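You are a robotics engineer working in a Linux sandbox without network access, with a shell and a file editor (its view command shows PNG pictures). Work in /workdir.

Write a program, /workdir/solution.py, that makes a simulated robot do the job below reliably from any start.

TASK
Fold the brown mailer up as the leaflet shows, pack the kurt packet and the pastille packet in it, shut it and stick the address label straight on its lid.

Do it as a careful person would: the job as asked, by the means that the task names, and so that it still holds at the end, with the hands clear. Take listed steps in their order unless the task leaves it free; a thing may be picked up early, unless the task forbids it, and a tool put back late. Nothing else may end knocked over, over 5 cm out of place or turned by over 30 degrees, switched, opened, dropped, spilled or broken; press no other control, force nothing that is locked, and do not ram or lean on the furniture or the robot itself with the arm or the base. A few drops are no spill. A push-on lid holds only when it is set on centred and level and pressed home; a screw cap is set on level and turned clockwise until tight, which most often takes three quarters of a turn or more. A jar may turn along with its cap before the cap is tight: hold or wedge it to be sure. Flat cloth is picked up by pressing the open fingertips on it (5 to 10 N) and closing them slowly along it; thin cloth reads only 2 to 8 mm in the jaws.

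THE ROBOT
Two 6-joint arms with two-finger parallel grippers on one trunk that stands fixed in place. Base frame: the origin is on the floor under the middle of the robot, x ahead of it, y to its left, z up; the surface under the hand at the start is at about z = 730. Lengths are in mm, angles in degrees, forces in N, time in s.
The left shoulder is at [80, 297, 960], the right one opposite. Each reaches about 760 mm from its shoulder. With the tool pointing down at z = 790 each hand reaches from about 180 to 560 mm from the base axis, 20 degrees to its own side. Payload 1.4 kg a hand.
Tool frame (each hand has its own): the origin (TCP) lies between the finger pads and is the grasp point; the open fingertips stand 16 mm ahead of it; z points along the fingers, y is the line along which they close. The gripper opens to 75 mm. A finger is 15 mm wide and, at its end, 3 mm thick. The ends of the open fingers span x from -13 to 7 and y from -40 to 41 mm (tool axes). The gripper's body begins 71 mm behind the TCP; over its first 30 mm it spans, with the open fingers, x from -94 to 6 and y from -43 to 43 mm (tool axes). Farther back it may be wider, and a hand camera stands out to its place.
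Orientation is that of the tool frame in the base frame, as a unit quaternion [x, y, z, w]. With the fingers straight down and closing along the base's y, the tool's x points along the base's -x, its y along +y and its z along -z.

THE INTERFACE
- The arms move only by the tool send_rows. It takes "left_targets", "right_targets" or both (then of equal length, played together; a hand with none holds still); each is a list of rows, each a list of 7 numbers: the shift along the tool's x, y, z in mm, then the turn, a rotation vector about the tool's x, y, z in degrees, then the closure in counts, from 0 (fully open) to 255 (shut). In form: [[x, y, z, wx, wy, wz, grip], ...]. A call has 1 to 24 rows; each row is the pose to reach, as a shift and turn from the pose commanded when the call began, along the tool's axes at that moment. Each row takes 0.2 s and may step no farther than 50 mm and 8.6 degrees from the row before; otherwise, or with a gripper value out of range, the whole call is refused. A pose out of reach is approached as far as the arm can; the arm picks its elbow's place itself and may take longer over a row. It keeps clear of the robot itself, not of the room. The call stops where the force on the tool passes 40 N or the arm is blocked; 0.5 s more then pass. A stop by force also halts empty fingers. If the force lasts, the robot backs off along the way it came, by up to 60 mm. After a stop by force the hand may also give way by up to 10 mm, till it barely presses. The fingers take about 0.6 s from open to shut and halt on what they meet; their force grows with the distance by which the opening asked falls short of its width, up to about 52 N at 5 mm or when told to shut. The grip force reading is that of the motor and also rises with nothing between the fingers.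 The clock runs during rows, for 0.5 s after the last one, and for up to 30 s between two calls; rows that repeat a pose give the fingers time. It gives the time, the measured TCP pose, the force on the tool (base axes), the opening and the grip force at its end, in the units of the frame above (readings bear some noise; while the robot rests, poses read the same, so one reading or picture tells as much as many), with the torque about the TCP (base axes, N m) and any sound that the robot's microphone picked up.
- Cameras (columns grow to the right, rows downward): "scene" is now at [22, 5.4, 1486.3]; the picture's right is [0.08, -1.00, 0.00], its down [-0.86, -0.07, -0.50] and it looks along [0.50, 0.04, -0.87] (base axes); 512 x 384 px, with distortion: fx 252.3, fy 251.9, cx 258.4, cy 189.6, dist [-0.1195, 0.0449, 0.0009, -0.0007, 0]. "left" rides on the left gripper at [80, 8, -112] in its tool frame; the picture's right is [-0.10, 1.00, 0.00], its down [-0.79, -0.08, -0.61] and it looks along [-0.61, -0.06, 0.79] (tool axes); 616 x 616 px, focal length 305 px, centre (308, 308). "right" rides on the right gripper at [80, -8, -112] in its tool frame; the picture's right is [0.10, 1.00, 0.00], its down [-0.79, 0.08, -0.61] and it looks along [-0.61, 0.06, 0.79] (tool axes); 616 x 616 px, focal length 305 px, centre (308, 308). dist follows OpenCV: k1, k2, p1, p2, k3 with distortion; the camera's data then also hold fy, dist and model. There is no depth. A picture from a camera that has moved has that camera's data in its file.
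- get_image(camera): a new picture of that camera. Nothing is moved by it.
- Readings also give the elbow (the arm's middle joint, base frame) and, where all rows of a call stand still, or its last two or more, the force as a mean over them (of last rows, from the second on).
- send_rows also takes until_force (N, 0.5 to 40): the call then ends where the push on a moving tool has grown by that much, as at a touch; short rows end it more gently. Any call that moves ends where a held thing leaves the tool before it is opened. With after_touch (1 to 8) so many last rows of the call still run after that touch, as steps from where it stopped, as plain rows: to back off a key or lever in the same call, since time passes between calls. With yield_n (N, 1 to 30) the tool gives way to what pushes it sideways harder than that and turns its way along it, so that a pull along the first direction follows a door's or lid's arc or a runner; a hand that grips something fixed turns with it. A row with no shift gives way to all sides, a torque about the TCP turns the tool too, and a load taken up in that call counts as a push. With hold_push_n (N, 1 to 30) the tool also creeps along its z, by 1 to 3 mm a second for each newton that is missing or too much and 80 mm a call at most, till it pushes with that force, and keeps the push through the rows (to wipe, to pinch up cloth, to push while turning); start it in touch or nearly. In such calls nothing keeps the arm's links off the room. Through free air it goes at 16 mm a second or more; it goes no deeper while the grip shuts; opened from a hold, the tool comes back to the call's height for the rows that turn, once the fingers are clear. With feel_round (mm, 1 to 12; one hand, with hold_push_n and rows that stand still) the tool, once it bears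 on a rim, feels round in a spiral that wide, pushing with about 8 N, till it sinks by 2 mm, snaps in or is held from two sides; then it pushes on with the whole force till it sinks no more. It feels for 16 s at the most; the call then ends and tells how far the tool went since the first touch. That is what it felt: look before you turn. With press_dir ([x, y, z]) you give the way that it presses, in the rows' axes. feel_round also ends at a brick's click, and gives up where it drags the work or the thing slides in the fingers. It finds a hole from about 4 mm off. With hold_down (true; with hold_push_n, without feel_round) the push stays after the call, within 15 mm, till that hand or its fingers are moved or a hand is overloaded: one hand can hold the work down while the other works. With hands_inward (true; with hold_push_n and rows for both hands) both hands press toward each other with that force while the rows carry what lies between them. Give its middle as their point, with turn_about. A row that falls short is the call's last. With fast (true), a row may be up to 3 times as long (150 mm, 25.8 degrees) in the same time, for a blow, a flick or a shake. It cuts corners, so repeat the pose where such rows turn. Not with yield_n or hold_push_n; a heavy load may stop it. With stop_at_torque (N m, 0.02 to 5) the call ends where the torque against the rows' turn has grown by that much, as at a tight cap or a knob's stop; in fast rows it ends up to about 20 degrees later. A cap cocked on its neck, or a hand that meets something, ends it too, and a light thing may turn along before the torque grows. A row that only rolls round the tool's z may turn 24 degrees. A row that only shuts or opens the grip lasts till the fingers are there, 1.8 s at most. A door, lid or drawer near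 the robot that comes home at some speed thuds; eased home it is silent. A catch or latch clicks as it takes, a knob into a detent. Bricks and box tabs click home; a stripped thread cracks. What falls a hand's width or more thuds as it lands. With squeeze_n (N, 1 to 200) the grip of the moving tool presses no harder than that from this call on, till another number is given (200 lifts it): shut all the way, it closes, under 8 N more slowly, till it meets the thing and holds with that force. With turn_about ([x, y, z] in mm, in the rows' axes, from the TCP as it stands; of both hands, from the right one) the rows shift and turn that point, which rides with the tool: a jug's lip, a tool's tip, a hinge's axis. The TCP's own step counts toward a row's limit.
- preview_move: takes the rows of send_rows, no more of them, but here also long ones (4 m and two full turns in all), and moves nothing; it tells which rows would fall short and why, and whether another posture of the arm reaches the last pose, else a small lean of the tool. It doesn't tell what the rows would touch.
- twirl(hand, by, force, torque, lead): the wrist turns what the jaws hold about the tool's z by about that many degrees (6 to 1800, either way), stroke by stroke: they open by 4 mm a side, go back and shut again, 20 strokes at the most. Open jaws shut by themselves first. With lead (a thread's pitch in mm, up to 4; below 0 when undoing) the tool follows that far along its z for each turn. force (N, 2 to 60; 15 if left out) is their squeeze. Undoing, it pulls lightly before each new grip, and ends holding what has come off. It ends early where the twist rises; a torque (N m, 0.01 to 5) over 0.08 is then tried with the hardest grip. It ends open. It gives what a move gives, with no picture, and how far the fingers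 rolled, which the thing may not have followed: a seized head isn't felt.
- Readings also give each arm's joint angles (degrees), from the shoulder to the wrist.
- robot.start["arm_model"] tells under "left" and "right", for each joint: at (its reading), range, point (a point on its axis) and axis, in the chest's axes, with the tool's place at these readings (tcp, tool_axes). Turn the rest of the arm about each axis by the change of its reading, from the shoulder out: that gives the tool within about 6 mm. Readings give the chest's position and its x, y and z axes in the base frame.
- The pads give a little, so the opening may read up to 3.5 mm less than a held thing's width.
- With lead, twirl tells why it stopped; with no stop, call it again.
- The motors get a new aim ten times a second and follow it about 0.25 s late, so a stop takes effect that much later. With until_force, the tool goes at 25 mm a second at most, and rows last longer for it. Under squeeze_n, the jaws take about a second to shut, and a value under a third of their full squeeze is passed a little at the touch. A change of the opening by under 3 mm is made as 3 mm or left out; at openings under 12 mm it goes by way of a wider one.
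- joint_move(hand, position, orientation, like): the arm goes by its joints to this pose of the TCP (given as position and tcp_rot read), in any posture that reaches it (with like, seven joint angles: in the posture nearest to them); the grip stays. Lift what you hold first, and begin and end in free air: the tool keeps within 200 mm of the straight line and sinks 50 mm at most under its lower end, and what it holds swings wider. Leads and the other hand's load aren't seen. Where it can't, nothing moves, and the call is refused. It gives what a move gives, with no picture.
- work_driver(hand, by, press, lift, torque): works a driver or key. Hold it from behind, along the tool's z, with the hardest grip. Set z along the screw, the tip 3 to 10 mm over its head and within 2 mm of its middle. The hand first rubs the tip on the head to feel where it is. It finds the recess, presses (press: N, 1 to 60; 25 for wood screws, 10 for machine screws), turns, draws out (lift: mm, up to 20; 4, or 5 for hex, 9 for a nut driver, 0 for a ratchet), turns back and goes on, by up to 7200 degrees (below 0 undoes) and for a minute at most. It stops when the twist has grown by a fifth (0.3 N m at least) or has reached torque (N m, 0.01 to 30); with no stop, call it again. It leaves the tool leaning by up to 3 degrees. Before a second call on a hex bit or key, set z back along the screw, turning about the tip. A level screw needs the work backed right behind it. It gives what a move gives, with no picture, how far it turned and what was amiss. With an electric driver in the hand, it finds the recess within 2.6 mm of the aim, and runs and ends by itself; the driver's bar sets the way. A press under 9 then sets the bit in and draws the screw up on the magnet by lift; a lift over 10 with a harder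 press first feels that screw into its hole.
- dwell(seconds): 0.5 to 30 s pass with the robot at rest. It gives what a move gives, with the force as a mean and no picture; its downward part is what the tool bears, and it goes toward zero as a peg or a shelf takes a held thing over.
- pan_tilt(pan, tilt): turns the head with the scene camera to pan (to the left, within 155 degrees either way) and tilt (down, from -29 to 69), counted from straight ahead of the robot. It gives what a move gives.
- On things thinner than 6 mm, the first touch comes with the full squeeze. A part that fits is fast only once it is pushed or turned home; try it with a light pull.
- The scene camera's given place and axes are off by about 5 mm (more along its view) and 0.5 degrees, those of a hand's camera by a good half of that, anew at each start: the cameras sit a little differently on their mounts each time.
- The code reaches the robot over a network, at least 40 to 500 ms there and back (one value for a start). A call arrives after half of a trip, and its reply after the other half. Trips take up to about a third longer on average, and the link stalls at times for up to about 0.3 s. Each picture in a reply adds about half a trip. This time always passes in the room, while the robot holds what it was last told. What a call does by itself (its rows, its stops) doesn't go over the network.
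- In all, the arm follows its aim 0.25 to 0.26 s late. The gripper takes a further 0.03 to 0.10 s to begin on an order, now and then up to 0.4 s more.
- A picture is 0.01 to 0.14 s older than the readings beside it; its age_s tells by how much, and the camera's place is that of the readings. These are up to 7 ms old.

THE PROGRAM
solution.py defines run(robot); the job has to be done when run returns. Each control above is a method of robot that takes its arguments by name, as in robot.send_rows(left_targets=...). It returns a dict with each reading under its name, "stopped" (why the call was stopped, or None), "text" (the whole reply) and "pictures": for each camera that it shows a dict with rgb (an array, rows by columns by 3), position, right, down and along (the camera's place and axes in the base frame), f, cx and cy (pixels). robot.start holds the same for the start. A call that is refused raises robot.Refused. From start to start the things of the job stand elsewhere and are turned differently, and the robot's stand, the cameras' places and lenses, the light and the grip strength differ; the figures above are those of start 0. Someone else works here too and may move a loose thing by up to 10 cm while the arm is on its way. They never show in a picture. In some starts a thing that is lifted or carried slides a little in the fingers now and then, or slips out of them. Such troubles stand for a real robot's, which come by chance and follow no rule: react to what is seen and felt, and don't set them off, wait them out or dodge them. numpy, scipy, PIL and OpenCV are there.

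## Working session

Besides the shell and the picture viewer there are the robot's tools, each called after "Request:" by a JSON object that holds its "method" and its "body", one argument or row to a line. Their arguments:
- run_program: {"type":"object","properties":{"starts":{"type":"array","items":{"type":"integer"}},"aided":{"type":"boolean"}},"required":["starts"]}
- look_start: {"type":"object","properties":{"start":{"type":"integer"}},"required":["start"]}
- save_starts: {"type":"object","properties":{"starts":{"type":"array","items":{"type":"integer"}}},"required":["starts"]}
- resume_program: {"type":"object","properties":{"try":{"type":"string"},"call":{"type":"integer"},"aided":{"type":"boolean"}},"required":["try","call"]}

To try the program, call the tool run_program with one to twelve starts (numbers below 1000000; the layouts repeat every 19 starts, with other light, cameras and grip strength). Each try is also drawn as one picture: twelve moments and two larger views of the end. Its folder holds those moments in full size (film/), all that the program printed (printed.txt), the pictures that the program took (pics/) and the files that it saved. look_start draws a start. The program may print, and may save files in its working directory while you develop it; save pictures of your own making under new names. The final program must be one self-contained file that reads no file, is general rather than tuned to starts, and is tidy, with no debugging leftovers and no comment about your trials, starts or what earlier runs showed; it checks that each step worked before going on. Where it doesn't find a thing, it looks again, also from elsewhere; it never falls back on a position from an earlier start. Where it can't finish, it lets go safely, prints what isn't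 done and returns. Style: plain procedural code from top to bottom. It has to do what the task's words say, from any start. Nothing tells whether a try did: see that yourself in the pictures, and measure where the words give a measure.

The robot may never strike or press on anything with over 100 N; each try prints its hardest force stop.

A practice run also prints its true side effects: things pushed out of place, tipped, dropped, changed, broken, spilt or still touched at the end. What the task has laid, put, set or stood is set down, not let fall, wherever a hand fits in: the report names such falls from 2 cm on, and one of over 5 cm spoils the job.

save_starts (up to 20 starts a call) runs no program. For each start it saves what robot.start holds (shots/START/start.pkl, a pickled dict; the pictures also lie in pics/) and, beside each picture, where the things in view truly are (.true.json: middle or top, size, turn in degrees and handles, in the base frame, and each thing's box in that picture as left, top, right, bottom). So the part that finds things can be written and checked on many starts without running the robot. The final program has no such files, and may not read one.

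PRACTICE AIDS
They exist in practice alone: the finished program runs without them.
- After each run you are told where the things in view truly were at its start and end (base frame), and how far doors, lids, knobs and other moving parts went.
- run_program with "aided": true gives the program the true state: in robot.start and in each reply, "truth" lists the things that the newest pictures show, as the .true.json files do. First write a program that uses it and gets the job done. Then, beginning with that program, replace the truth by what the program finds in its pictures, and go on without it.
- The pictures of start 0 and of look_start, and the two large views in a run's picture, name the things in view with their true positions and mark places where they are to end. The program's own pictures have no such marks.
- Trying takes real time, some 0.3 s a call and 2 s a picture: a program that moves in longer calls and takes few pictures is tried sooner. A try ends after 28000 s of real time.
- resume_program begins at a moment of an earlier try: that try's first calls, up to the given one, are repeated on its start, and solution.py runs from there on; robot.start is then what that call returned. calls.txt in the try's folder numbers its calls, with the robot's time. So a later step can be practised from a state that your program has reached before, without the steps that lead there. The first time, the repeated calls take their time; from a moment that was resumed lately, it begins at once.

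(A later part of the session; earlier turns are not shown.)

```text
truly, at the start (base frame, mm): brown mailer middle [356.0, -79.0, 731.0], turned -56.0 degrees; kurt packet middle [273.0, 404.0, 740.0], turned 1.0 degrees; brown mailer inside top [359.0, -77.0, 733.0], turned -56.0 degrees; pastille packet middle [418.0, 266.0, 739.0], turned 55.0 degrees; address label middle [298.0, -365.0, 805.0], turned -120.0 degrees; brown mailer right front ear middle [346.0, -234.0, 731.0], turned to -0.0 degrees (shut 90.0, open 0.0); brown mailer right outer wall middle [428.0, -187.0, 731.0], turned to 0.0 degrees (shut 90.0, open 0.0); brown mailer front wall middle [277.0, -132.0, 731.0], turned to 0.0 degrees (shut 90.0, open 0.0); brown mailer right wall top middle [447.0, -216.0, 731.0], turned to 0.0 degrees (shut 90.0, open 0.0); brown mailer right inner wall middle [466.0, -245.0, 731.0], turned to 0.0 degrees (shut 90.0, open 0.0); brown mailer left back ear middle [366.0, 76.0, 731.0], turned to 0.0 degrees (shut 90.0, open 0.0); brown mailer left inner wall middle [246.0, 87.0, 731.0], turned to 0.0 degrees (shut 90.0, open 0.0); brown mailer right back ear middle [503.0, -130.0, 731.0], turned to 0.0 degrees (shut 90.0, open 0.0); brown mailer left wall top middle [265.0, 58.0, 731.0], turned to 0.0 degrees (shut 90.0, open 0.0); brown mailer back wall middle [435.0, -26.0, 731.0], turned to -0.0 degrees (shut 90.0, open 0.0); brown mailer left outer wall middle [284.0, 29.0, 731.0], turned to 0.0 degrees (shut 90.0, open 0.0)
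truly, at the end (base frame, mm): brown mailer middle [463.0, 39.0, 731.0], turned -89.0 degrees; kurt packet middle [274.0, 413.0, 757.0], turned -1.0 degrees; brown mailer inside top [467.0, 39.0, 733.0], turned -89.0 degrees; pastille packet middle [420.0, 375.0, 739.0], turned 86.0 degrees; address label middle [298.0, -365.0, 805.0], turned -120.0 degrees; brown mailer right lid wing middle [530.0, -71.0, 858.0], turned to -1.0 degrees (shut 90.0, open 0.0); brown mailer right wall top middle [464.0, -56.0, 794.0], turned to 93.5 degrees (shut 90.0, open 0.0); brown mailer right outer wall middle [464.0, -60.0, 763.0], turned to 89.6 degrees (shut 90.0, open 0.0); brown mailer right inner wall middle [464.0, -52.0, 763.0], turned to 85.9 degrees (shut 90.0, open 0.0); brown mailer tuck flap middle [528.0, 40.0, 947.0], turned to 0.3 degrees (shut 90.0, open 0.0); label feeder middle [326.0, -381.0, 767.0], turned -120.0 degrees; brown mailer lid middle [528.0, 40.0, 857.0], turned to 0.3 degrees (shut 90.0, open 0.0); brown mailer front wall middle [399.0, 38.0, 763.0], turned to 90.2 degrees (shut 90.0, open 0.0); brown mailer back wall middle [527.0, 40.0, 763.0], turned to 89.2 degrees (shut 90.0, open 0.0); brown mailer left wall top middle [461.0, 134.0, 794.0], turned to 92.6 degrees (shut 90.0, open 0.0); brown mailer left lid wing middle [526.0, 150.0, 858.0], turned to 0.3 degrees (shut 90.0, open 0.0)
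truly, parts that move: brown mailer right front ear turns from 90 (shut) to 0 (open) degrees: -0 at the start, -1.3 to 90 on the way, 89.6 at the end; brown mailer right outer wall turns from 90 (shut) to 0 (open) degrees: 0 at the start, -0.3 to 90.4 on the way, 89.6 at the end; brown mailer front wall turns from 90 (shut) to 0 (open) degrees: 0 at the start, 0 to 92.8 on the way, 90.2 at the end; brown mailer right wall top turns from 90 (shut) to 0 (open) degrees: 0 at the start, -0.1 to 97.7 on the way, 93.5 at the end; brown mailer right inner wall turns from 90 (shut) to 0 (open) degrees: 0 at the start, -0.1 to 109.1 on the way, 85.9 at the end; brown mailer left back ear turns from 90 (shut) to 0 (open) degrees: 0 at the start, 0 to 90 on the way, 89.6 at the end; brown mailer left inner wall turns from 90 (shut) to 0 (open) degrees: 0 at the start, 0 to 105.3 on the way, 86.7 at the end; brown mailer right back ear turns from 90 (shut) to 0 (open) degrees: 0 at the start, 0 to 94.1 on the way, 89.6 at the end
138 s, done: laying the blank ready
198 s, done: raising the front wall
232 s, done: raising the back wall
253 s, done: turning the mailer
341 s, done: folding the right ears and side
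357 s, done: sliding the mailer over
408 s, done: folding the left ears and side
472 s, done: locking the left side
538 s, done: locking the right side
Gave up: the kurt packet was not found. Not done: packing, folding the wings, folding the tuck and shutting the lid, sticking the label on, the last check.

start 436: the program ran to its end; ended at 704 s after 382 calls; force stops 0; side effects: none; picture: runs/084_start436/film.png
truly, at the start (base frame, mm): brown mailer middle [443.0, 67.0, 731.0], turned -123.0 degrees; kurt packet middle [291.0, 396.0, 740.0], turned -94.0 degrees; brown mailer inside top [446.0, 65.0, 733.0], turned -123.0 degrees; pastille packet middle [337.0, 253.0, 739.0], turned 94.0 degrees; address label middle [480.0, -373.0, 805.0], turned -71.0 degrees; brown mailer right inner wall middle [333.0, -99.0, 731.0], turned to 0.0 degrees (shut 90.0, open 0.0); brown mailer right wall top middle [352.0, -71.0, 731.0], turned to 0.0 degrees (shut 90.0, open 0.0); brown mailer right outer wall middle [371.0, -42.0, 731.0], turned to 0.0 degrees (shut 90.0, open 0.0); brown mailer right front ear middle [296.0, 15.0, 731.0], turned to -0.0 degrees (shut 90.0, open 0.0); brown mailer left front ear middle [432.0, 222.0, 731.0], turned to -0.0 degrees (shut 90.0, open 0.0); brown mailer front wall middle [363.0, 119.0, 731.0], turned to 0.0 degrees (shut 90.0, open 0.0); brown mailer right back ear middle [453.0, -88.0, 731.0], turned to 0.0 degrees (shut 90.0, open 0.0); brown mailer left outer wall middle [514.0, 175.0, 731.0], turned to 0.0 degrees (shut 90.0, open 0.0); brown mailer left wall top middle [533.0, 204.0, 731.0], turned to 0.0 degrees (shut 90.0, open 0.0); brown mailer back wall middle [522.0, 14.0, 731.0],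 turned to -0.0 degrees (shut 90.0, open 0.0); brown mailer left inner wall middle [552.0, 233.0, 731.0], turned to 0.0 degrees (shut 90.0, open 0.0)
truly, at the end (base frame, mm): address label middle [461.0, 34.0, 794.0], turned -91.0 degrees; label feeder middle [511.0, -362.0, 767.0], turned -71.0 degrees
truly, parts that move: brown mailer right inner wall turns from 90 (shut) to 0 (open) degrees: 0 at the start, 0 to 104 on the way, 86.9 at the end; brown mailer right wall top turns from 90 (shut) to 0 (open) degrees: 0 at the start, -0.3 to 93.3 on the way, 92.5 at the end; brown mailer right outer wall turns from 90 (shut) to 0 (open) degrees: 0 at the start, -0.2 to 90.4 on the way, 89.6 at the end; brown mailer right front ear turns from 90 (shut) to 0 (open) degrees: -0 at the start, -0.9 to 90 on the way, 89.6 at the end; brown mailer left front ear turns from 90 (shut) to 0 (open) degrees: -0 at the start, -0.9 to 90 on the way, 89.6 at the end; brown mailer front wall turns from 90 (shut) to 0 (open) degrees: 0 at the start, 0 to 93.2 on the way, 89.3 at the end; brown mailer right back ear turns from 90 (shut) to 0 (open) degrees: 0 at the start, 0 to 92.1 on the way, 89.6 at the end; brown mailer left outer wall turns from 90 (shut) to 0 (open) degrees: 0 at the start, -1.4 to 90.4 on the way, 89.6 at the end
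141 s, done: laying the blank ready
195 s, done: raising the front wall
225 s, done: raising the back wall
244 s, done: turning the mailer
290 s, done: folding the right ears and side
304 s, done: sliding the mailer over
349 s, done: folding the left ears and side
407 s, done: locking the left side
459 s, done: locking the right side
520 s, done: packing
550 s, done: folding the wings
624 s, done: folding the tuck and shutting the lid
700 s, done: sticking the label on
704 s, done: the last check
The mailer is folded, packed, shut and labelled.

start 437: the program ran to its end; ended at 702 s after 377 calls; force stops 1, the hardest at 44 N; side effects: none; picture: runs/084_start437/film.png
truly, at the start (base frame, mm): brown mailer middle [418.0, 52.0, 731.0], turned -132.0 degrees; kurt packet middle [549.0, 519.0, 740.0], turned 119.0 degrees; brown mailer inside top [421.0, 49.0, 733.0], turned -132.0 degrees; pastille packet middle [305.0, 373.0, 739.0], turned 162.0 degrees; address label middle [431.0, -371.0, 805.0], turned -67.0 degrees; brown mailer right wall top middle [309.0, -71.0, 731.0], turned to 0.0 degrees (shut 90.0, open 0.0); brown mailer right front ear middle [265.0, 22.0, 731.0], turned to -0.0 degrees (shut 90.0, open 0.0); brown mailer right inner wall middle [286.0, -97.0, 731.0], turned to 0.0 degrees (shut 90.0, open 0.0); brown mailer right outer wall middle [332.0, -45.0, 731.0], turned to 0.0 degrees (shut 90.0, open 0.0); brown mailer left front ear middle [429.0, 207.0, 731.0], turned to -0.0 degrees (shut 90.0, open 0.0); brown mailer right back ear middle [406.0, -103.0, 731.0], turned to 0.0 degrees (shut 90.0, open 0.0); brown mailer front wall middle [347.0, 115.0, 731.0], turned to 0.0 degrees (shut 90.0, open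 0.0); brown mailer left wall top middle [527.0, 175.0, 731.0], turned to 0.0 degrees (shut 90.0, open 0.0); brown mailer left outer wall middle [504.0, 149.0, 731.0], turned to 0.0 degrees (shut 90.0, open 0.0); brown mailer left inner wall middle [550.0, 201.0, 731.0], turned to 0.0 degrees (shut 90.0, open 0.0); brown mailer back wall middle [490.0, -11.0, 731.0], turned to -0.0 degrees (shut 90.0, open 0.0)
truly, at the end (base frame, mm): address label middle [465.0, 41.0, 794.0], turned -90.0 degrees; label feeder middle [462.0, -358.0, 767.0], turned -67.0 degrees
truly, parts that move: brown mailer right wall top turns from 90 (shut) to 0 (open) degrees: 0 at the start, 0 to 94.3 on the way, 93.7 at the end; brown mailer right front ear turns from 90 (shut) to 0 (open) degrees: -0 at the start, -1.3 to 90 on the way, 89.6 at the end; brown mailer right inner wall turns from 90 (shut) to 0 (open) degrees: 0 at the start, 0 to 102.4 on the way, 85.6 at the end; brown mailer right outer wall turns from 90 (shut) to 0 (open) degrees: 0 at the start, -0.2 to 90.4 on the way, 89.6 at the end; brown mailer left front ear turns from 90 (shut) to 0 (open) degrees: -0 at the start, -1.3 to 89.9 on the way, 89.6 at the end; brown mailer right back ear turns from 90 (shut) to 0 (open) degrees: 0 at the start, 0 to 92.2 on the way, 89.6 at the end; brown mailer front wall turns from 90 (shut) to 0 (open) degrees: 0 at the start, 0 to 94.4 on the way, 89.3 at the end; brown mailer left wall top turns from 90 (shut) to 0 (open) degrees: 0 at the start, 0 to 94.8 on the way, 93.2 at the end
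109 s, done: laying the blank ready
182 s, done: raising the front wall
213 s, done: raising the back wall
232 s, done: turning the mailer
278 s, done: folding the right ears and side
293 s, done: sliding the mailer over
339 s, done: folding the left ears and side
403 s, done: locking the left side
454 s, done: locking the right side
507 s, done: packing
536 s, done: folding the wings
621 s, done: folding the tuck and shutting the lid
699 s, done: sticking the label on
702 s, done: the last check
The mailer is folded, packed, shut and labelled.

start 438: the program ran to its end; ended at 664 s after 378 calls; force stops 0; side effects: none; picture: runs/084_start438/film.png
truly, at the start (base frame, mm): brown mailer middle [367.0, 29.0, 731.0], turned -131.0 degrees; kurt packet middle [306.0, 308.0, 740.0], turned -124.0 degrees; brown mailer inside top [370.0, 26.0, 733.0], turned -131.0 degrees; pastille packet middle [486.0, 340.0, 739.0], turned -49.0 degrees; address label middle [361.0, -331.0, 805.0], turned -74.0 degrees; brown mailer right outer wall middle [282.0, -69.0, 731.0], turned to 0.0 degrees (shut 90.0, open 0.0); brown mailer left front ear middle [377.0, 184.0, 731.0], turned to -0.0 degrees (shut 90.0, open 0.0); brown mailer right back ear middle [358.0, -126.0, 731.0], turned to 0.0 degrees (shut 90.0, open 0.0); brown mailer right wall top middle [259.0, -96.0, 731.0], turned to 0.0 degrees (shut 90.0, open 0.0); brown mailer right inner wall middle [237.0, -121.0, 731.0], turned to 0.0 degrees (shut 90.0, open 0.0); brown mailer front wall middle [296.0, 91.0, 731.0], turned to 0.0 degrees (shut 90.0, open 0.0); brown mailer back wall middle [440.0, -34.0, 731.0], turned to -0.0 degrees (shut 90.0, open 0.0); brown mailer right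 front ear middle [215.0, -3.0, 731.0], turned to -0.0 degrees (shut 90.0, open 0.0); brown mailer left outer wall middle [453.0, 127.0, 731.0], turned to 0.0 degrees (shut 90.0, open 0.0); brown mailer left wall top middle [476.0, 153.0, 731.0], turned to 0.0 degrees (shut 90.0, open 0.0); brown mailer right lid wing middle [439.0, -180.0, 731.0], turned to 0.0 degrees (shut 90.0, open 0.0)
truly, at the end (base frame, mm): address label middle [457.0, 40.0, 794.0], turned -90.0 degrees; label feeder middle [393.0, -322.0, 767.0], turned -74.0 degrees
truly, parts that move: brown mailer right outer wall turns from 90 (shut) to 0 (open) degrees: 0 at the start, -0.1 to 90.4 on the way, 89.6 at the end; brown mailer left front ear turns from 90 (shut) to 0 (open) degrees: -0 at the start, -1.2 to 90 on the way, 89.6 at the end; brown mailer right back ear turns from 90 (shut) to 0 (open) degrees: 0 at the start, 0 to 92.3 on the way, 89.6 at the end; brown mailer right wall top turns from 90 (shut) to 0 (open) degrees: 0 at the start, 0 to 93.7 on the way, 92.7 at the end; brown mailer right inner wall turns from 90 (shut) to 0 (open) degrees: 0 at the start, 0 to 105.4 on the way, 86.7 at the end; brown mailer front wall turns from 90 (shut) to 0 (open) degrees: 0 at the start, 0 to 93.1 on the way, 89.3 at the end; brown mailer back wall turns from 90 (shut) to 0 (open) degrees: -0 at the start, -0.1 to 91.2 on the way, 91 at the end; brown mailer right front ear turns from 90 (shut) to 0 (open) degrees: -0 at the start, -1.2 to 90 on the way, 89.6 at the end
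136 s, done: laying the blank ready
188 s, done: raising the front wall
217 s, done: raising the back wall
235 s, done: turning the mailer
278 s, done: folding the right ears and side
292 s, done: sliding the mailer over
336 s, done: folding the left ears and side
392 s, done: locking the left side
442 s, done: locking the right side
491 s, done: packing
518 s, done: folding the wings
589 s, done: folding the tuck and shutting the lid
661 s, done: sticking the label on
664 s, done: the last check
The mailer is folded, packed, shut and labelled.

start 439: the program ran to its end; ended at 890 s after 401 calls; force stops 1, the hardest at 44 N; side effects: none; picture: runs/084_start439/film.png
truly, at the start (base frame, mm): brown mailer middle [423.0, -63.0, 731.0], turned -121.0 degrees; kurt packet middle [258.0, 208.0, 740.0], turned -116.0 degrees; brown mailer inside top [427.0, -65.0, 733.0], turned -121.0 degrees; pastille packet middle [389.0, 219.0, 739.0], turned 174.0 degrees; address label middle [325.0, -392.0, 805.0], turned -61.0 degrees; brown mailer right outer wall middle [356.0, -174.0, 731.0], turned to 0.0 degrees (shut 90.0, open 0.0); brown mailer right wall top middle [338.0, -204.0, 731.0], turned to 0.0 degrees (shut 90.0, open 0.0); brown mailer right inner wall middle [320.0, -233.0, 731.0], turned to 0.0 degrees (shut 90.0, open 0.0); brown mailer right front ear middle [279.0, -120.0, 731.0], turned to -0.0 degrees (shut 90.0, open 0.0); brown mailer right back ear middle [440.0, -217.0, 731.0], turned to 0.0 degrees (shut 90.0, open 0.0); brown mailer front wall middle [342.0, -14.0, 731.0], turned to 0.0 degrees (shut 90.0, open 0.0); brown mailer back wall middle [505.0, -112.0, 731.0], turned to -0.0 degrees (shut 90.0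, open 0.0); label feeder middle [354.0, -376.0, 767.0], turned -61.0 degrees; brown mailer right lid wing middle [529.0, -256.0, 731.0], turned to 0.0 degrees (shut 90.0, open 0.0); brown mailer left front ear middle [407.0, 92.0, 731.0], turned to -0.0 degrees (shut 90.0, open 0.0); brown mailer lid middle [585.0, -161.0, 731.0], turned to -0.0 degrees (shut 90.0, open 0.0)
truly, at the end (base frame, mm): address label middle [462.0, 51.0, 794.0], turned -93.0 degrees; label feeder middle [354.0, -376.0, 767.0], turned -61.0 degrees
truly, parts that move: brown mailer right outer wall turns from 90 (shut) to 0 (open) degrees: 0 at the start, -0.7 to 90.4 on the way, 89.6 at the end; brown mailer right wall top turns from 90 (shut) to 0 (open) degrees: 0 at the start, -0.4 to 93.3 on the way, 92.4 at the end; brown mailer right inner wall turns from 90 (shut) to 0 (open) degrees: 0 at the start, -0.3 to 105.9 on the way, 86.9 at the end; brown mailer right front ear turns from 90 (shut) to 0 (open) degrees: -0 at the start, -1.3 to 90 on the way, 89.6 at the end; brown mailer right back ear turns from 90 (shut) to 0 (open) degrees: 0 at the start, 0 to 93.9 on the way, 89.6 at the end; brown mailer front wall turns from 90 (shut) to 0 (open) degrees: 0 at the start, 0 to 93.6 on the way, 89.3 at the end; brown mailer back wall turns from 90 (shut) to 0 (open) degrees: -0 at the start, -0.1 to 91.2 on the way, 90.9 at the end; brown mailer right lid wing turns from 90 (shut) to 0 (open) degrees: 0 at the start, -0.1 to 96 on the way, 89 at the end
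214 s, done: laying the blank ready
276 s, done: raising the front wall
312 s, done: raising the back wall
335 s, done: turning the mailer
389 s, done: folding the right ears and side
407 s, done: sliding the mailer over
460 s, done: folding the left ears and side
534 s, done: locking the left side
593 s, done: locking the right side
656 s, done: packing
690 s, done: folding the wings
795 s, done: folding the tuck and shutting the lid
885 s, done: sticking the label on
889 s, done: the last check
The mailer is folded, packed, shut and labelled.

start 443: the program ran to its end; ended at 704 s after 379 calls; force stops 0; side effects: none; picture: runs/084_start443/film.png
truly, at the start (base frame, mm): brown mailer middle [487.0, -114.0, 731.0], turned -131.0 degrees; kurt packet middle [380.0, 340.0, 740.0], turned 95.0 degrees; brown mailer inside top [490.0, -116.0, 733.0], turned -131.0 degrees; pastille packet middle [507.0, 196.0, 739.0], turned 40.0 degrees; address label middle [553.0, -481.0, 805.0], turned -81.0 degrees; brown mailer right front ear middle [335.0, -146.0, 731.0], turned to -0.0 degrees (shut 90.0, open 0.0); brown mailer right outer wall middle [402.0, -212.0, 731.0], turned to 0.0 degrees (shut 90.0, open 0.0); brown mailer right wall top middle [380.0, -238.0, 731.0], turned to 0.0 degrees (shut 90.0, open 0.0); brown mailer right inner wall middle [357.0, -264.0, 731.0], turned to 0.0 degrees (shut 90.0, open 0.0); brown mailer front wall middle [415.0, -51.0, 731.0], turned to 0.0 degrees (shut 90.0, open 0.0); brown mailer right back ear middle [478.0, -269.0, 731.0], turned to 0.0 degrees (shut 90.0, open 0.0); brown mailer back wall middle [560.0, -176.0, 731.0], turned to -0.0 degrees (shut 90.0, open 0.0); brown mailer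 right lid wing middle [559.0, -322.0, 731.0], turned to 0.0 degrees (shut 90.0, open 0.0); brown mailer left front ear middle [497.0, 41.0, 731.0], turned to -0.0 degrees (shut 90.0, open 0.0); brown mailer left outer wall middle [572.0, -15.0, 731.0], turned to 0.0 degrees (shut 90.0, open 0.0); brown mailer lid middle [631.0, -238.0, 731.0], turned to -0.0 degrees (shut 90.0, open 0.0)
truly, at the end (base frame, mm): address label middle [465.0, 37.0, 794.0], turned -90.0 degrees
truly, parts that move: brown mailer right front ear turns from 90 (shut) to 0 (open) degrees: -0 at the start, -1.4 to 90 on the way, 89.6 at the end; brown mailer right outer wall turns from 90 (shut) to 0 (open) degrees: 0 at the start, -0.3 to 90.4 on the way, 89.6 at the end; brown mailer right wall top turns from 90 (shut) to 0 (open) degrees: 0 at the start, 0 to 93.5 on the way, 92.7 at the end; brown mailer right inner wall turns from 90 (shut) to 0 (open) degrees: 0 at the start, 0 to 100.4 on the way, 86.7 at the end; brown mailer front wall turns from 90 (shut) to 0 (open) degrees: 0 at the start, 0 to 93.5 on the way, 89.3 at the end; brown mailer right back ear turns from 90 (shut) to 0 (open) degrees: 0 at the start, 0 to 93 on the way, 89.6 at the end; brown mailer back wall turns from 90 (shut) to 0 (open) degrees: -0 at the start, -0 to 91.2 on the way, 91 at the end; brown mailer right lid wing turns from 90 (shut) to 0 (open) degrees: 0 at the start, -0.4 to 96.1 on the way, 89 at the end
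138 s, done: laying the blank ready
193 s, done: raising the front wall
224 s, done: raising the back wall
242 s, done: turning the mailer
288 s, done: folding the right ears and side
302 s, done: sliding the mailer over
348 s, done: folding the left ears and side
407 s, done: locking the left side
458 s, done: locking the right side
508 s, done: packing
548 s, done: folding the wings
622 s, done: folding the tuck and shutting the lid
701 s, done: sticking the label on
704 s, done: the last check
The mailer is folded, packed, shut and labelled.

start 444: the program ran to its end; ended at 651 s after 367 calls; force stops 1, the hardest at 46 N; side effects: none; picture: runs/084_start444/film.png
truly, at the start (base frame, mm): brown mailer middle [516.0, -15.0, 731.0], turned 89.0 degrees; kurt packet middle [331.0, 389.0, 740.0], turned 134.0 degrees; brown mailer inside top [512.0, -15.0, 733.0], turned 89.0 degrees; pastille packet middle [338.0, 219.0, 739.0], turned -111.0 degrees; address label middle [314.0, -317.0, 805.0], turned -108.0 degrees; brown mailer left back ear middle [419.0, -137.0, 731.0], turned to 0.0 degrees (shut 90.0, open 0.0); brown mailer left lid wing middle [323.0, -121.0, 731.0], turned to 0.0 degrees (shut 90.0, open 0.0); brown mailer right lid wing middle [328.0, 100.0, 731.0], turned to 0.0 degrees (shut 90.0, open 0.0); brown mailer right back ear middle [425.0, 111.0, 731.0], turned to 0.0 degrees (shut 90.0, open 0.0); label feeder middle [346.0, -328.0, 767.0], turned -108.0 degrees; brown mailer left outer wall middle [513.0, -145.0, 731.0], turned to 0.0 degrees (shut 90.0, open 0.0); brown mailer left wall top middle [512.0, -180.0, 731.0], turned to 0.0 degrees (shut 90.0, open 0.0); brown mailer lid middle [326.0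, -11.0, 731.0], turned to -0.0 degrees (shut 90.0, open 0.0); brown mailer back wall middle [420.0, -13.0, 731.0], turned to -0.0 degrees (shut 90.0, open 0.0); brown mailer left inner wall middle [511.0, -214.0, 731.0], turned to 0.0 degrees (shut 90.0, open 0.0); brown mailer right inner wall middle [520.0, 184.0, 731.0], turned to 0.0 degrees (shut 90.0, open 0.0)
truly, at the end (base frame, mm): address label middle [470.0, 41.0, 794.0], turned -91.0 degrees; label feeder middle [348.0, -328.0, 767.0], turned -107.0 degrees
truly, parts that move: brown mailer left back ear turns from 90 (shut) to 0 (open) degrees: 0 at the start, 0 to 89.7 on the way, 89.6 at the end; brown mailer left lid wing turns from 90 (shut) to 0 (open) degrees: 0 at the start, -0.4 to 92.6 on the way, 89 at the end; brown mailer right lid wing turns from 90 (shut) to 0 (open) degrees: 0 at the start, -0.5 to 96.5 on the way, 89 at the end; brown mailer right back ear turns from 90 (shut) to 0 (open) degrees: 0 at the start, 0 to 93.3 on the way, 89.6 at the end; brown mailer left outer wall turns from 90 (shut) to 0 (open) degrees: 0 at the start, -0.3 to 90.2 on the way, 89.6 at the end; brown mailer left wall top turns from 90 (shut) to 0 (open) degrees: 0 at the start, 0 to 95.1 on the way, 93.1 at the end; brown mailer lid turns from 90 (shut) to 0 (open) degrees: -0 at the start, -1.9 to 91.2 on the way, 91.2 at the end; brown mailer back wall turns from 90 (shut) to 0 (open) degrees: -0 at the start, -0 to 91.2 on the way, 90.9 at the end
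116 s, done: laying the blank ready
170 s, done: raising the front wall
199 s, done: raising the back wall
217 s, done: turning the mailer
261 s, done: folding the right ears and side
275 s, done: sliding the mailer over
319 s, done: folding the left ears and side
379 s, done: locking the left side
426 s, done: locking the right side
475 s, done: packing
503 s, done: folding the wings
575 s, done: folding the tuck and shutting the lid
648 s, done: sticking the label on
651 s, done: the last check
The mailer is folded, packed, shut and labelled.

start 445: the program ran to its end; ended at 736 s after 415 calls; force stops 3, the hardest at 40 N; side effects: none; picture: runs/084_start445/film.png
truly, at the start (base frame, mm): brown mailer middle [452.0, -290.0, 731.0], turned 11.0 degrees; kurt packet middle [418.0, 138.0, 740.0], turned 93.0 degrees; brown mailer inside top [452.0, -286.0, 733.0], turned 11.0 degrees; pastille packet middle [546.0, 114.0, 739.0], turned 90.0 degrees; address label middle [448.0, -530.0, 805.0], turned -114.0 degrees; brown mailer left lid wing middle [308.0, -123.0, 731.0], turned to 0.0 degrees (shut 90.0, open 0.0); brown mailer tuck flap middle [400.0, -15.0, 731.0], turned to -0.0 degrees (shut 90.0, open 0.0); brown mailer left back ear middle [313.0, -220.0, 731.0], turned to 0.0 degrees (shut 90.0, open 0.0); brown mailer left outer wall middle [325.0, -314.0, 731.0], turned to 0.0 degrees (shut 90.0, open 0.0); brown mailer left wall top middle [290.0, -320.0, 731.0], turned to 0.0 degrees (shut 90.0, open 0.0); brown mailer left inner wall middle [257.0, -327.0, 731.0], turned to 0.0 degrees (shut 90.0, open 0.0); brown mailer lid middle [417.0, -104.0, 731.0], turned to -0.0 degrees (shut 90.0, open 0.0); brown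 mailer back wall middle [435.0, -196.0, 731.0], turned to -0.0 degrees (shut 90.0, open 0.0); brown mailer left front ear middle [348.0, -405.0, 731.0], turned to -0.0 degrees (shut 90.0, open 0.0); brown mailer front wall middle [470.0, -383.0, 731.0], turned to 0.0 degrees (shut 90.0, open 0.0); brown mailer right lid wing middle [526.0, -82.0, 731.0], turned to 0.0 degrees (shut 90.0, open 0.0)
truly, at the end (base frame, mm): address label middle [469.0, 41.0, 794.0], turned -91.0 degrees; label feeder middle [478.0, -544.0, 767.0], turned -114.0 degrees
truly, parts that move: brown mailer left lid wing turns from 90 (shut) to 0 (open) degrees: 0 at the start, -2.2 to 92.9 on the way, 89 at the end; brown mailer tuck flap turns from 90 (shut) to 0 (open) degrees: -0 at the start, -1.7 to 100.4 on the way, 88.4 at the end; brown mailer left back ear turns from 90 (shut) to 0 (open) degrees: 0 at the start, 0 to 90 on the way, 89.6 at the end; brown mailer left outer wall turns from 90 (shut) to 0 (open) degrees: 0 at the start, -0.1 to 90.4 on the way, 89.6 at the end; brown mailer left wall top turns from 90 (shut) to 0 (open) degrees: 0 at the start, -0.1 to 94.9 on the way, 93 at the end; brown mailer left inner wall turns from 90 (shut) to 0 (open) degrees: 0 at the start, 0 to 99.8 on the way, 86.4 at the end; brown mailer lid turns from 90 (shut) to 0 (open) degrees: -0 at the start, -2.2 to 91.2 on the way, 91.2 at the end; brown mailer back wall turns from 90 (shut) to 0 (open) degrees: -0 at the start, -0 to 91.2 on the way, 91 at the end
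185 s, done: laying the blank ready
255 s, done: raising the front wall
284 s, done: raising the back wall
301 s, done: turning the mailer
344 s, done: folding the right ears and side
358 s, done: sliding the mailer over
401 s, done: folding the left ears and side
457 s, done: locking the left side
506 s, done: locking the right side
552 s, done: packing
581 s, done: folding the wings
659 s, done: folding the tuck and shutting the lid
733 s, done: sticking the label on
736 s, done: the last check
The mailer is folded, packed, shut and labelled.

start 447: the program ran to its end; ended at 770 s after 430 calls; force stops 2, the hardest at 40 N; side effects: none; picture: runs/084_start447/film.png
truly, at the start (base frame, mm): brown mailer middle [356.0, 103.0, 731.0], turned -91.0 degrees; kurt packet middle [402.0, 444.0, 740.0], turned -34.0 degrees; brown mailer inside top [360.0, 103.0, 733.0], turned -91.0 degrees; pastille packet middle [514.0, 293.0, 739.0], turned 78.0 degrees; address label middle [439.0, -247.0, 805.0], turned -73.0 degrees; brown mailer right front ear middle [259.0, -19.0, 731.0], turned to -0.0 degrees (shut 90.0, open 0.0); brown mailer right outer wall middle [353.0, -27.0, 731.0], turned to 0.0 degrees (shut 90.0, open 0.0); brown mailer front wall middle [260.0, 105.0, 731.0], turned to 0.0 degrees (shut 90.0, open 0.0); brown mailer right wall top middle [352.0, -62.0, 731.0], turned to 0.0 degrees (shut 90.0, open 0.0); brown mailer right inner wall middle [351.0, -96.0, 731.0], turned to 0.0 degrees (shut 90.0, open 0.0); brown mailer left inner wall middle [360.0, 302.0, 731.0], turned to 0.0 degrees (shut 90.0, open 0.0); brown mailer left wall top middle [359.0, 268.0, 731.0], turned to 0.0 degrees (shut 90.0, open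 0.0); brown mailer right back ear middle [447.0, -23.0, 731.0], turned to 0.0 degrees (shut 90.0, open 0.0); brown mailer left outer wall middle [359.0, 233.0, 731.0], turned to 0.0 degrees (shut 90.0, open 0.0); brown mailer left front ear middle [264.0, 228.0, 731.0], turned to -0.0 degrees (shut 90.0, open 0.0); brown mailer back wall middle [451.0, 101.0, 731.0], turned to -0.0 degrees (shut 90.0, open 0.0)
truly, at the end (base frame, mm): address label middle [465.0, 45.0, 794.0], turned -91.0 degrees
truly, parts that move: brown mailer right front ear turns from 90 (shut) to 0 (open) degrees: -0 at the start, -0.8 to 90 on the way, 89.6 at the end; brown mailer right outer wall turns from 90 (shut) to 0 (open) degrees: 0 at the start, -0.2 to 90.4 on the way, 89.6 at the end; brown mailer front wall turns from 90 (shut) to 0 (open) degrees: 0 at the start, 0 to 93 on the way, 89.3 at the end; brown mailer right wall top turns from 90 (shut) to 0 (open) degrees: 0 at the start, -0.1 to 93.4 on the way, 91.5 at the end; brown mailer right inner wall turns from 90 (shut) to 0 (open) degrees: 0 at the start, 0 to 112 on the way, 87.8 at the end; brown mailer left inner wall turns from 90 (shut) to 0 (open) degrees: 0 at the start, 0 to 109.9 on the way, 88 at the end; brown mailer left wall top turns from 90 (shut) to 0 (open) degrees: 0 at the start, 0 to 94.7 on the way, 91.4 at the end; brown mailer right back ear turns from 90 (shut) to 0 (open) degrees: 0 at the start, 0 to 93.9 on the way, 89.6 at the end
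157 s, done: laying the blank ready
212 s, done: raising the front wall
242 s, done: raising the back wall
261 s, done: turning the mailer
337 s, done: folding the right ears and side
352 s, done: sliding the mailer over
409 s, done: folding the left ears and side
471 s, done: locking the left side
523 s, done: locking the right side
575 s, done: packing
604 s, done: folding the wings
690 s, done: folding the tuck and shutting the lid
766 s, done: sticking the label on
769 s, done: the last check
The mailer is folded, packed, shut and labelled.
```

```bash
cd /workdir && cmp solution.py v/sol_084.py && echo "solution.py is the tested file"; sed -n '268,295p' runs/084_start435/calls.txt | tr '\n' ';'; python3 -c "
from PIL import Image
import glob
S=[432,433,434,436,437,438,439,443,444,445,447]
W=Image.new('RGB',(4*400,3*300))
for k,s in enumerate(S):
    f=sorted(glob.glob('runs/084_start%d/pics/*_scene.png'%s))[-1]
    W.paste(Image.open(f).convert('RGB').crop((150,115,350,265)).resize((400,300),Image.BICUBIC),(400*(k%4),300*(k//4)))
W.save('/tmp/b.png')
F=sorted(glob.glob('runs/084_start435/pics/*.png'))[-12:]
print([f.split('/')[-1] for f in F])
W=Image.new('RGB',(4*380,3*300))
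for k,f in enumerate(F):
    im=Image.open(f).convert('RGB');im.thumbnail((380,300));W.paste(im,(380*(k%4),300*(k//4)))
W.save('/tmp/a.png')"
```

```text
solution.py is the tested file
268 553.8 s send_rows;269 555.6 s send_rows;270 557.4 s send_rows;271 558.7 s send_rows;272 559.1 s get_image;273 559.5 s get_image;274 560.0 s get_image;275 560.8 s get_image;276 564.4 s send_rows;277 564.7 s get_image;278 567.5 s send_rows;279 567.9 s get_image;280 574.3 s send_rows;281 574.6 s get_image;282 577.1 s send_rows;283 578.6 s pan_tilt;284 579.0 s get_image;285 585.3 s send_rows;286 585.6 s get_image;287 588.3 s send_rows;288 589.8 s pan_tilt;289 590.1 s get_image;290 596.3 s send_rows;291 596.6 s get_image;292 599.0 s send_rows;293 600.6 s pan_tilt;294 600.9 s get_image;295 607.9 s send_rows;['304_scene.png', '305_left.png', '306_right.png', '307_scene.png', '309_left.png', '311_scene.png', '313_left.png', '316_scene.png', '318_left.png', '321_scene.png', '323_left.png', '326_scene.png']
```

View /tmp/b.png

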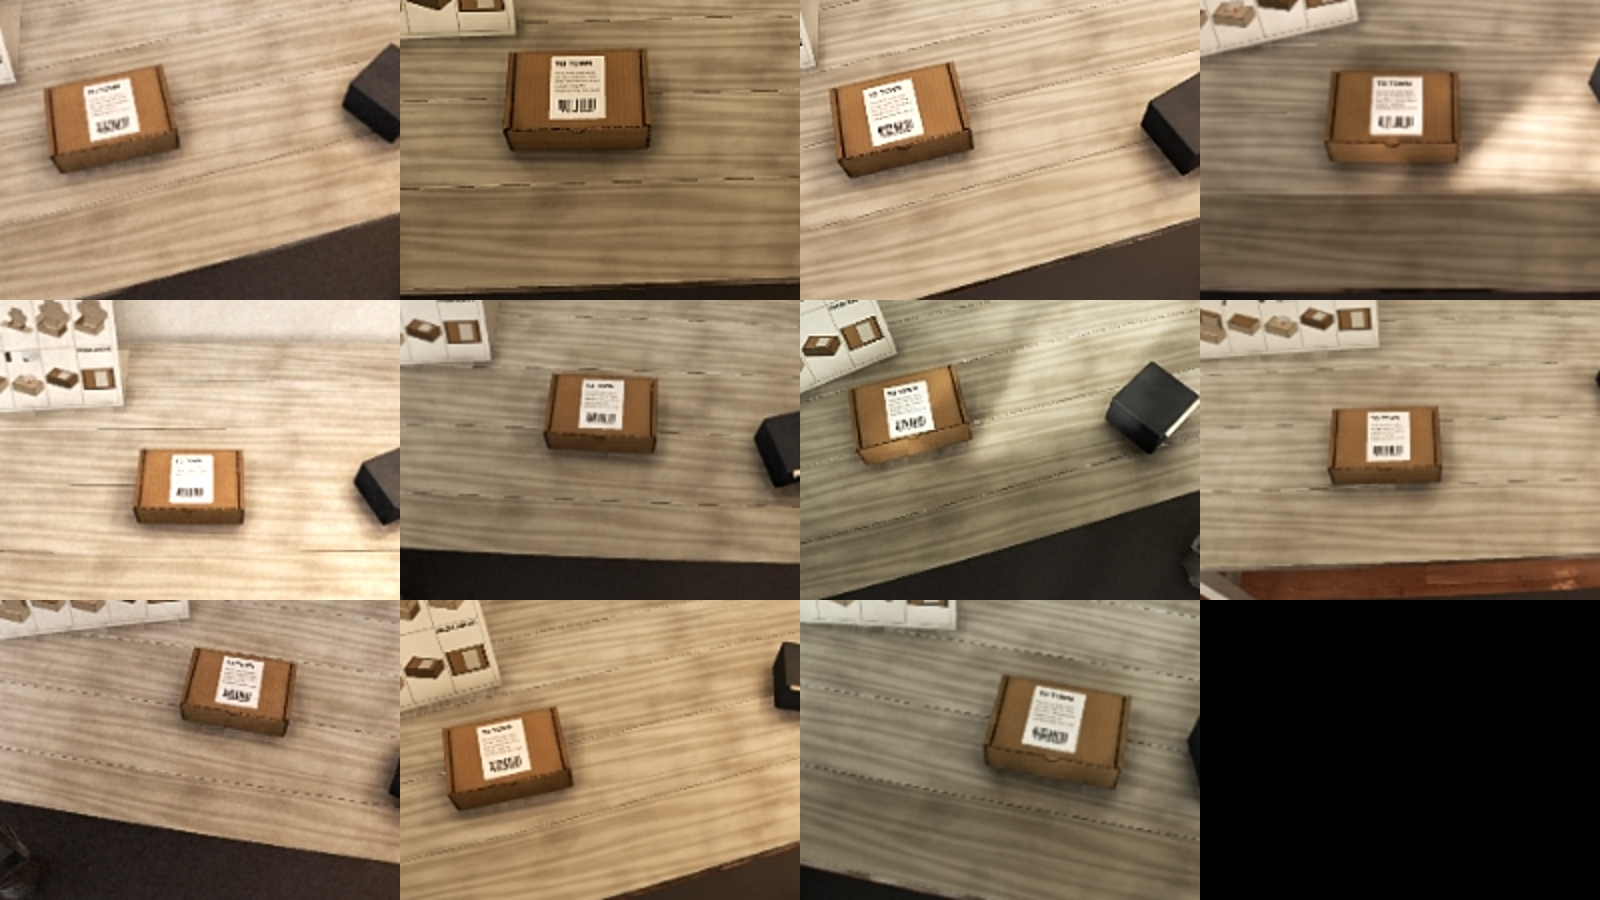

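View /tmp/a.png

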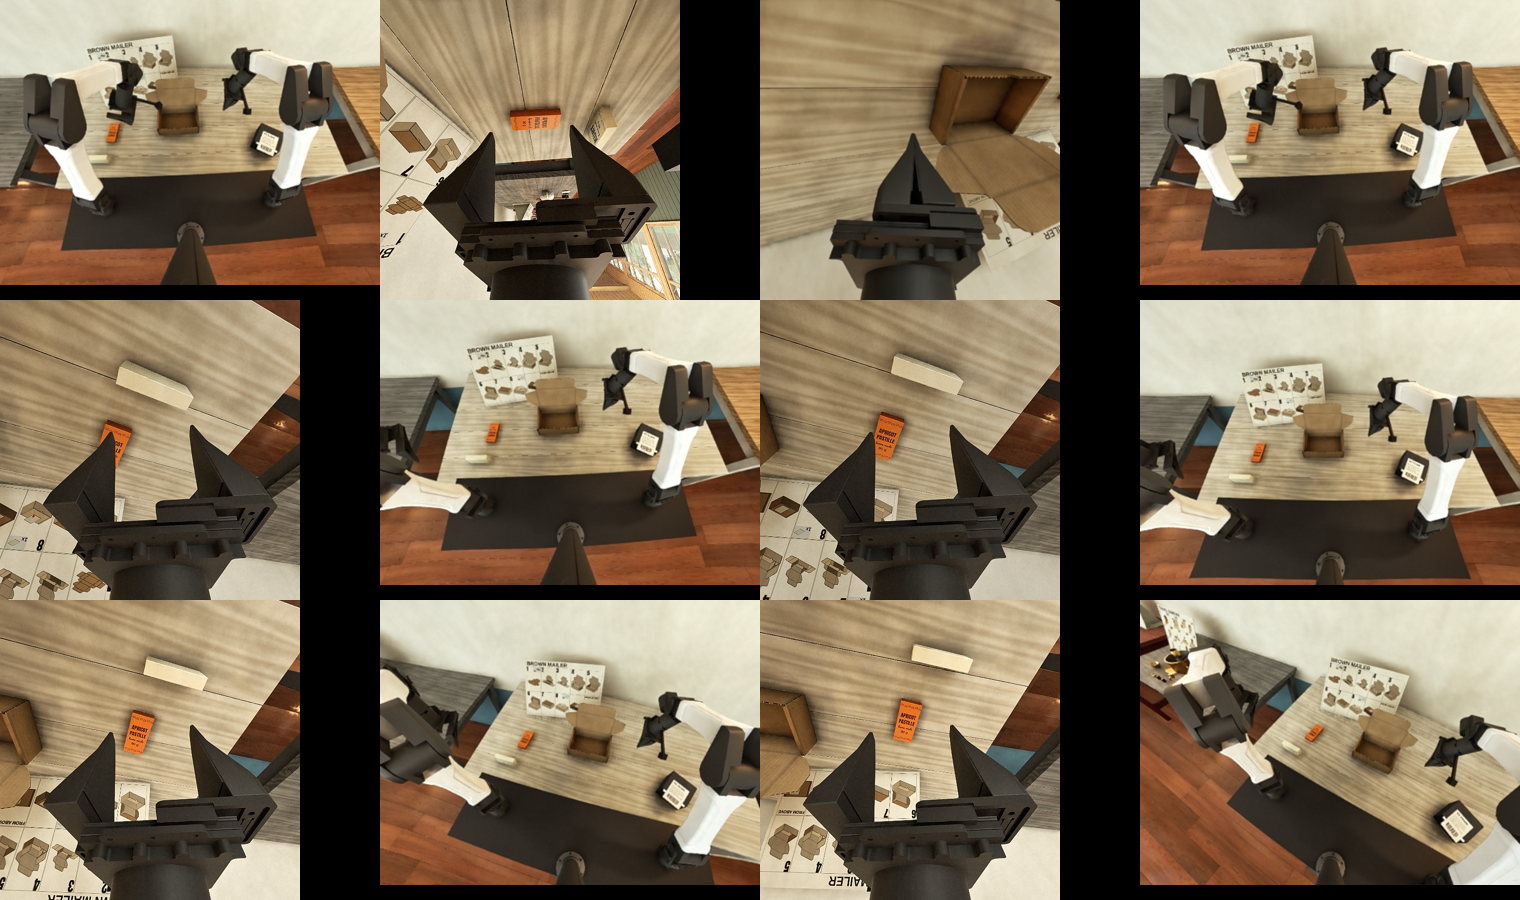

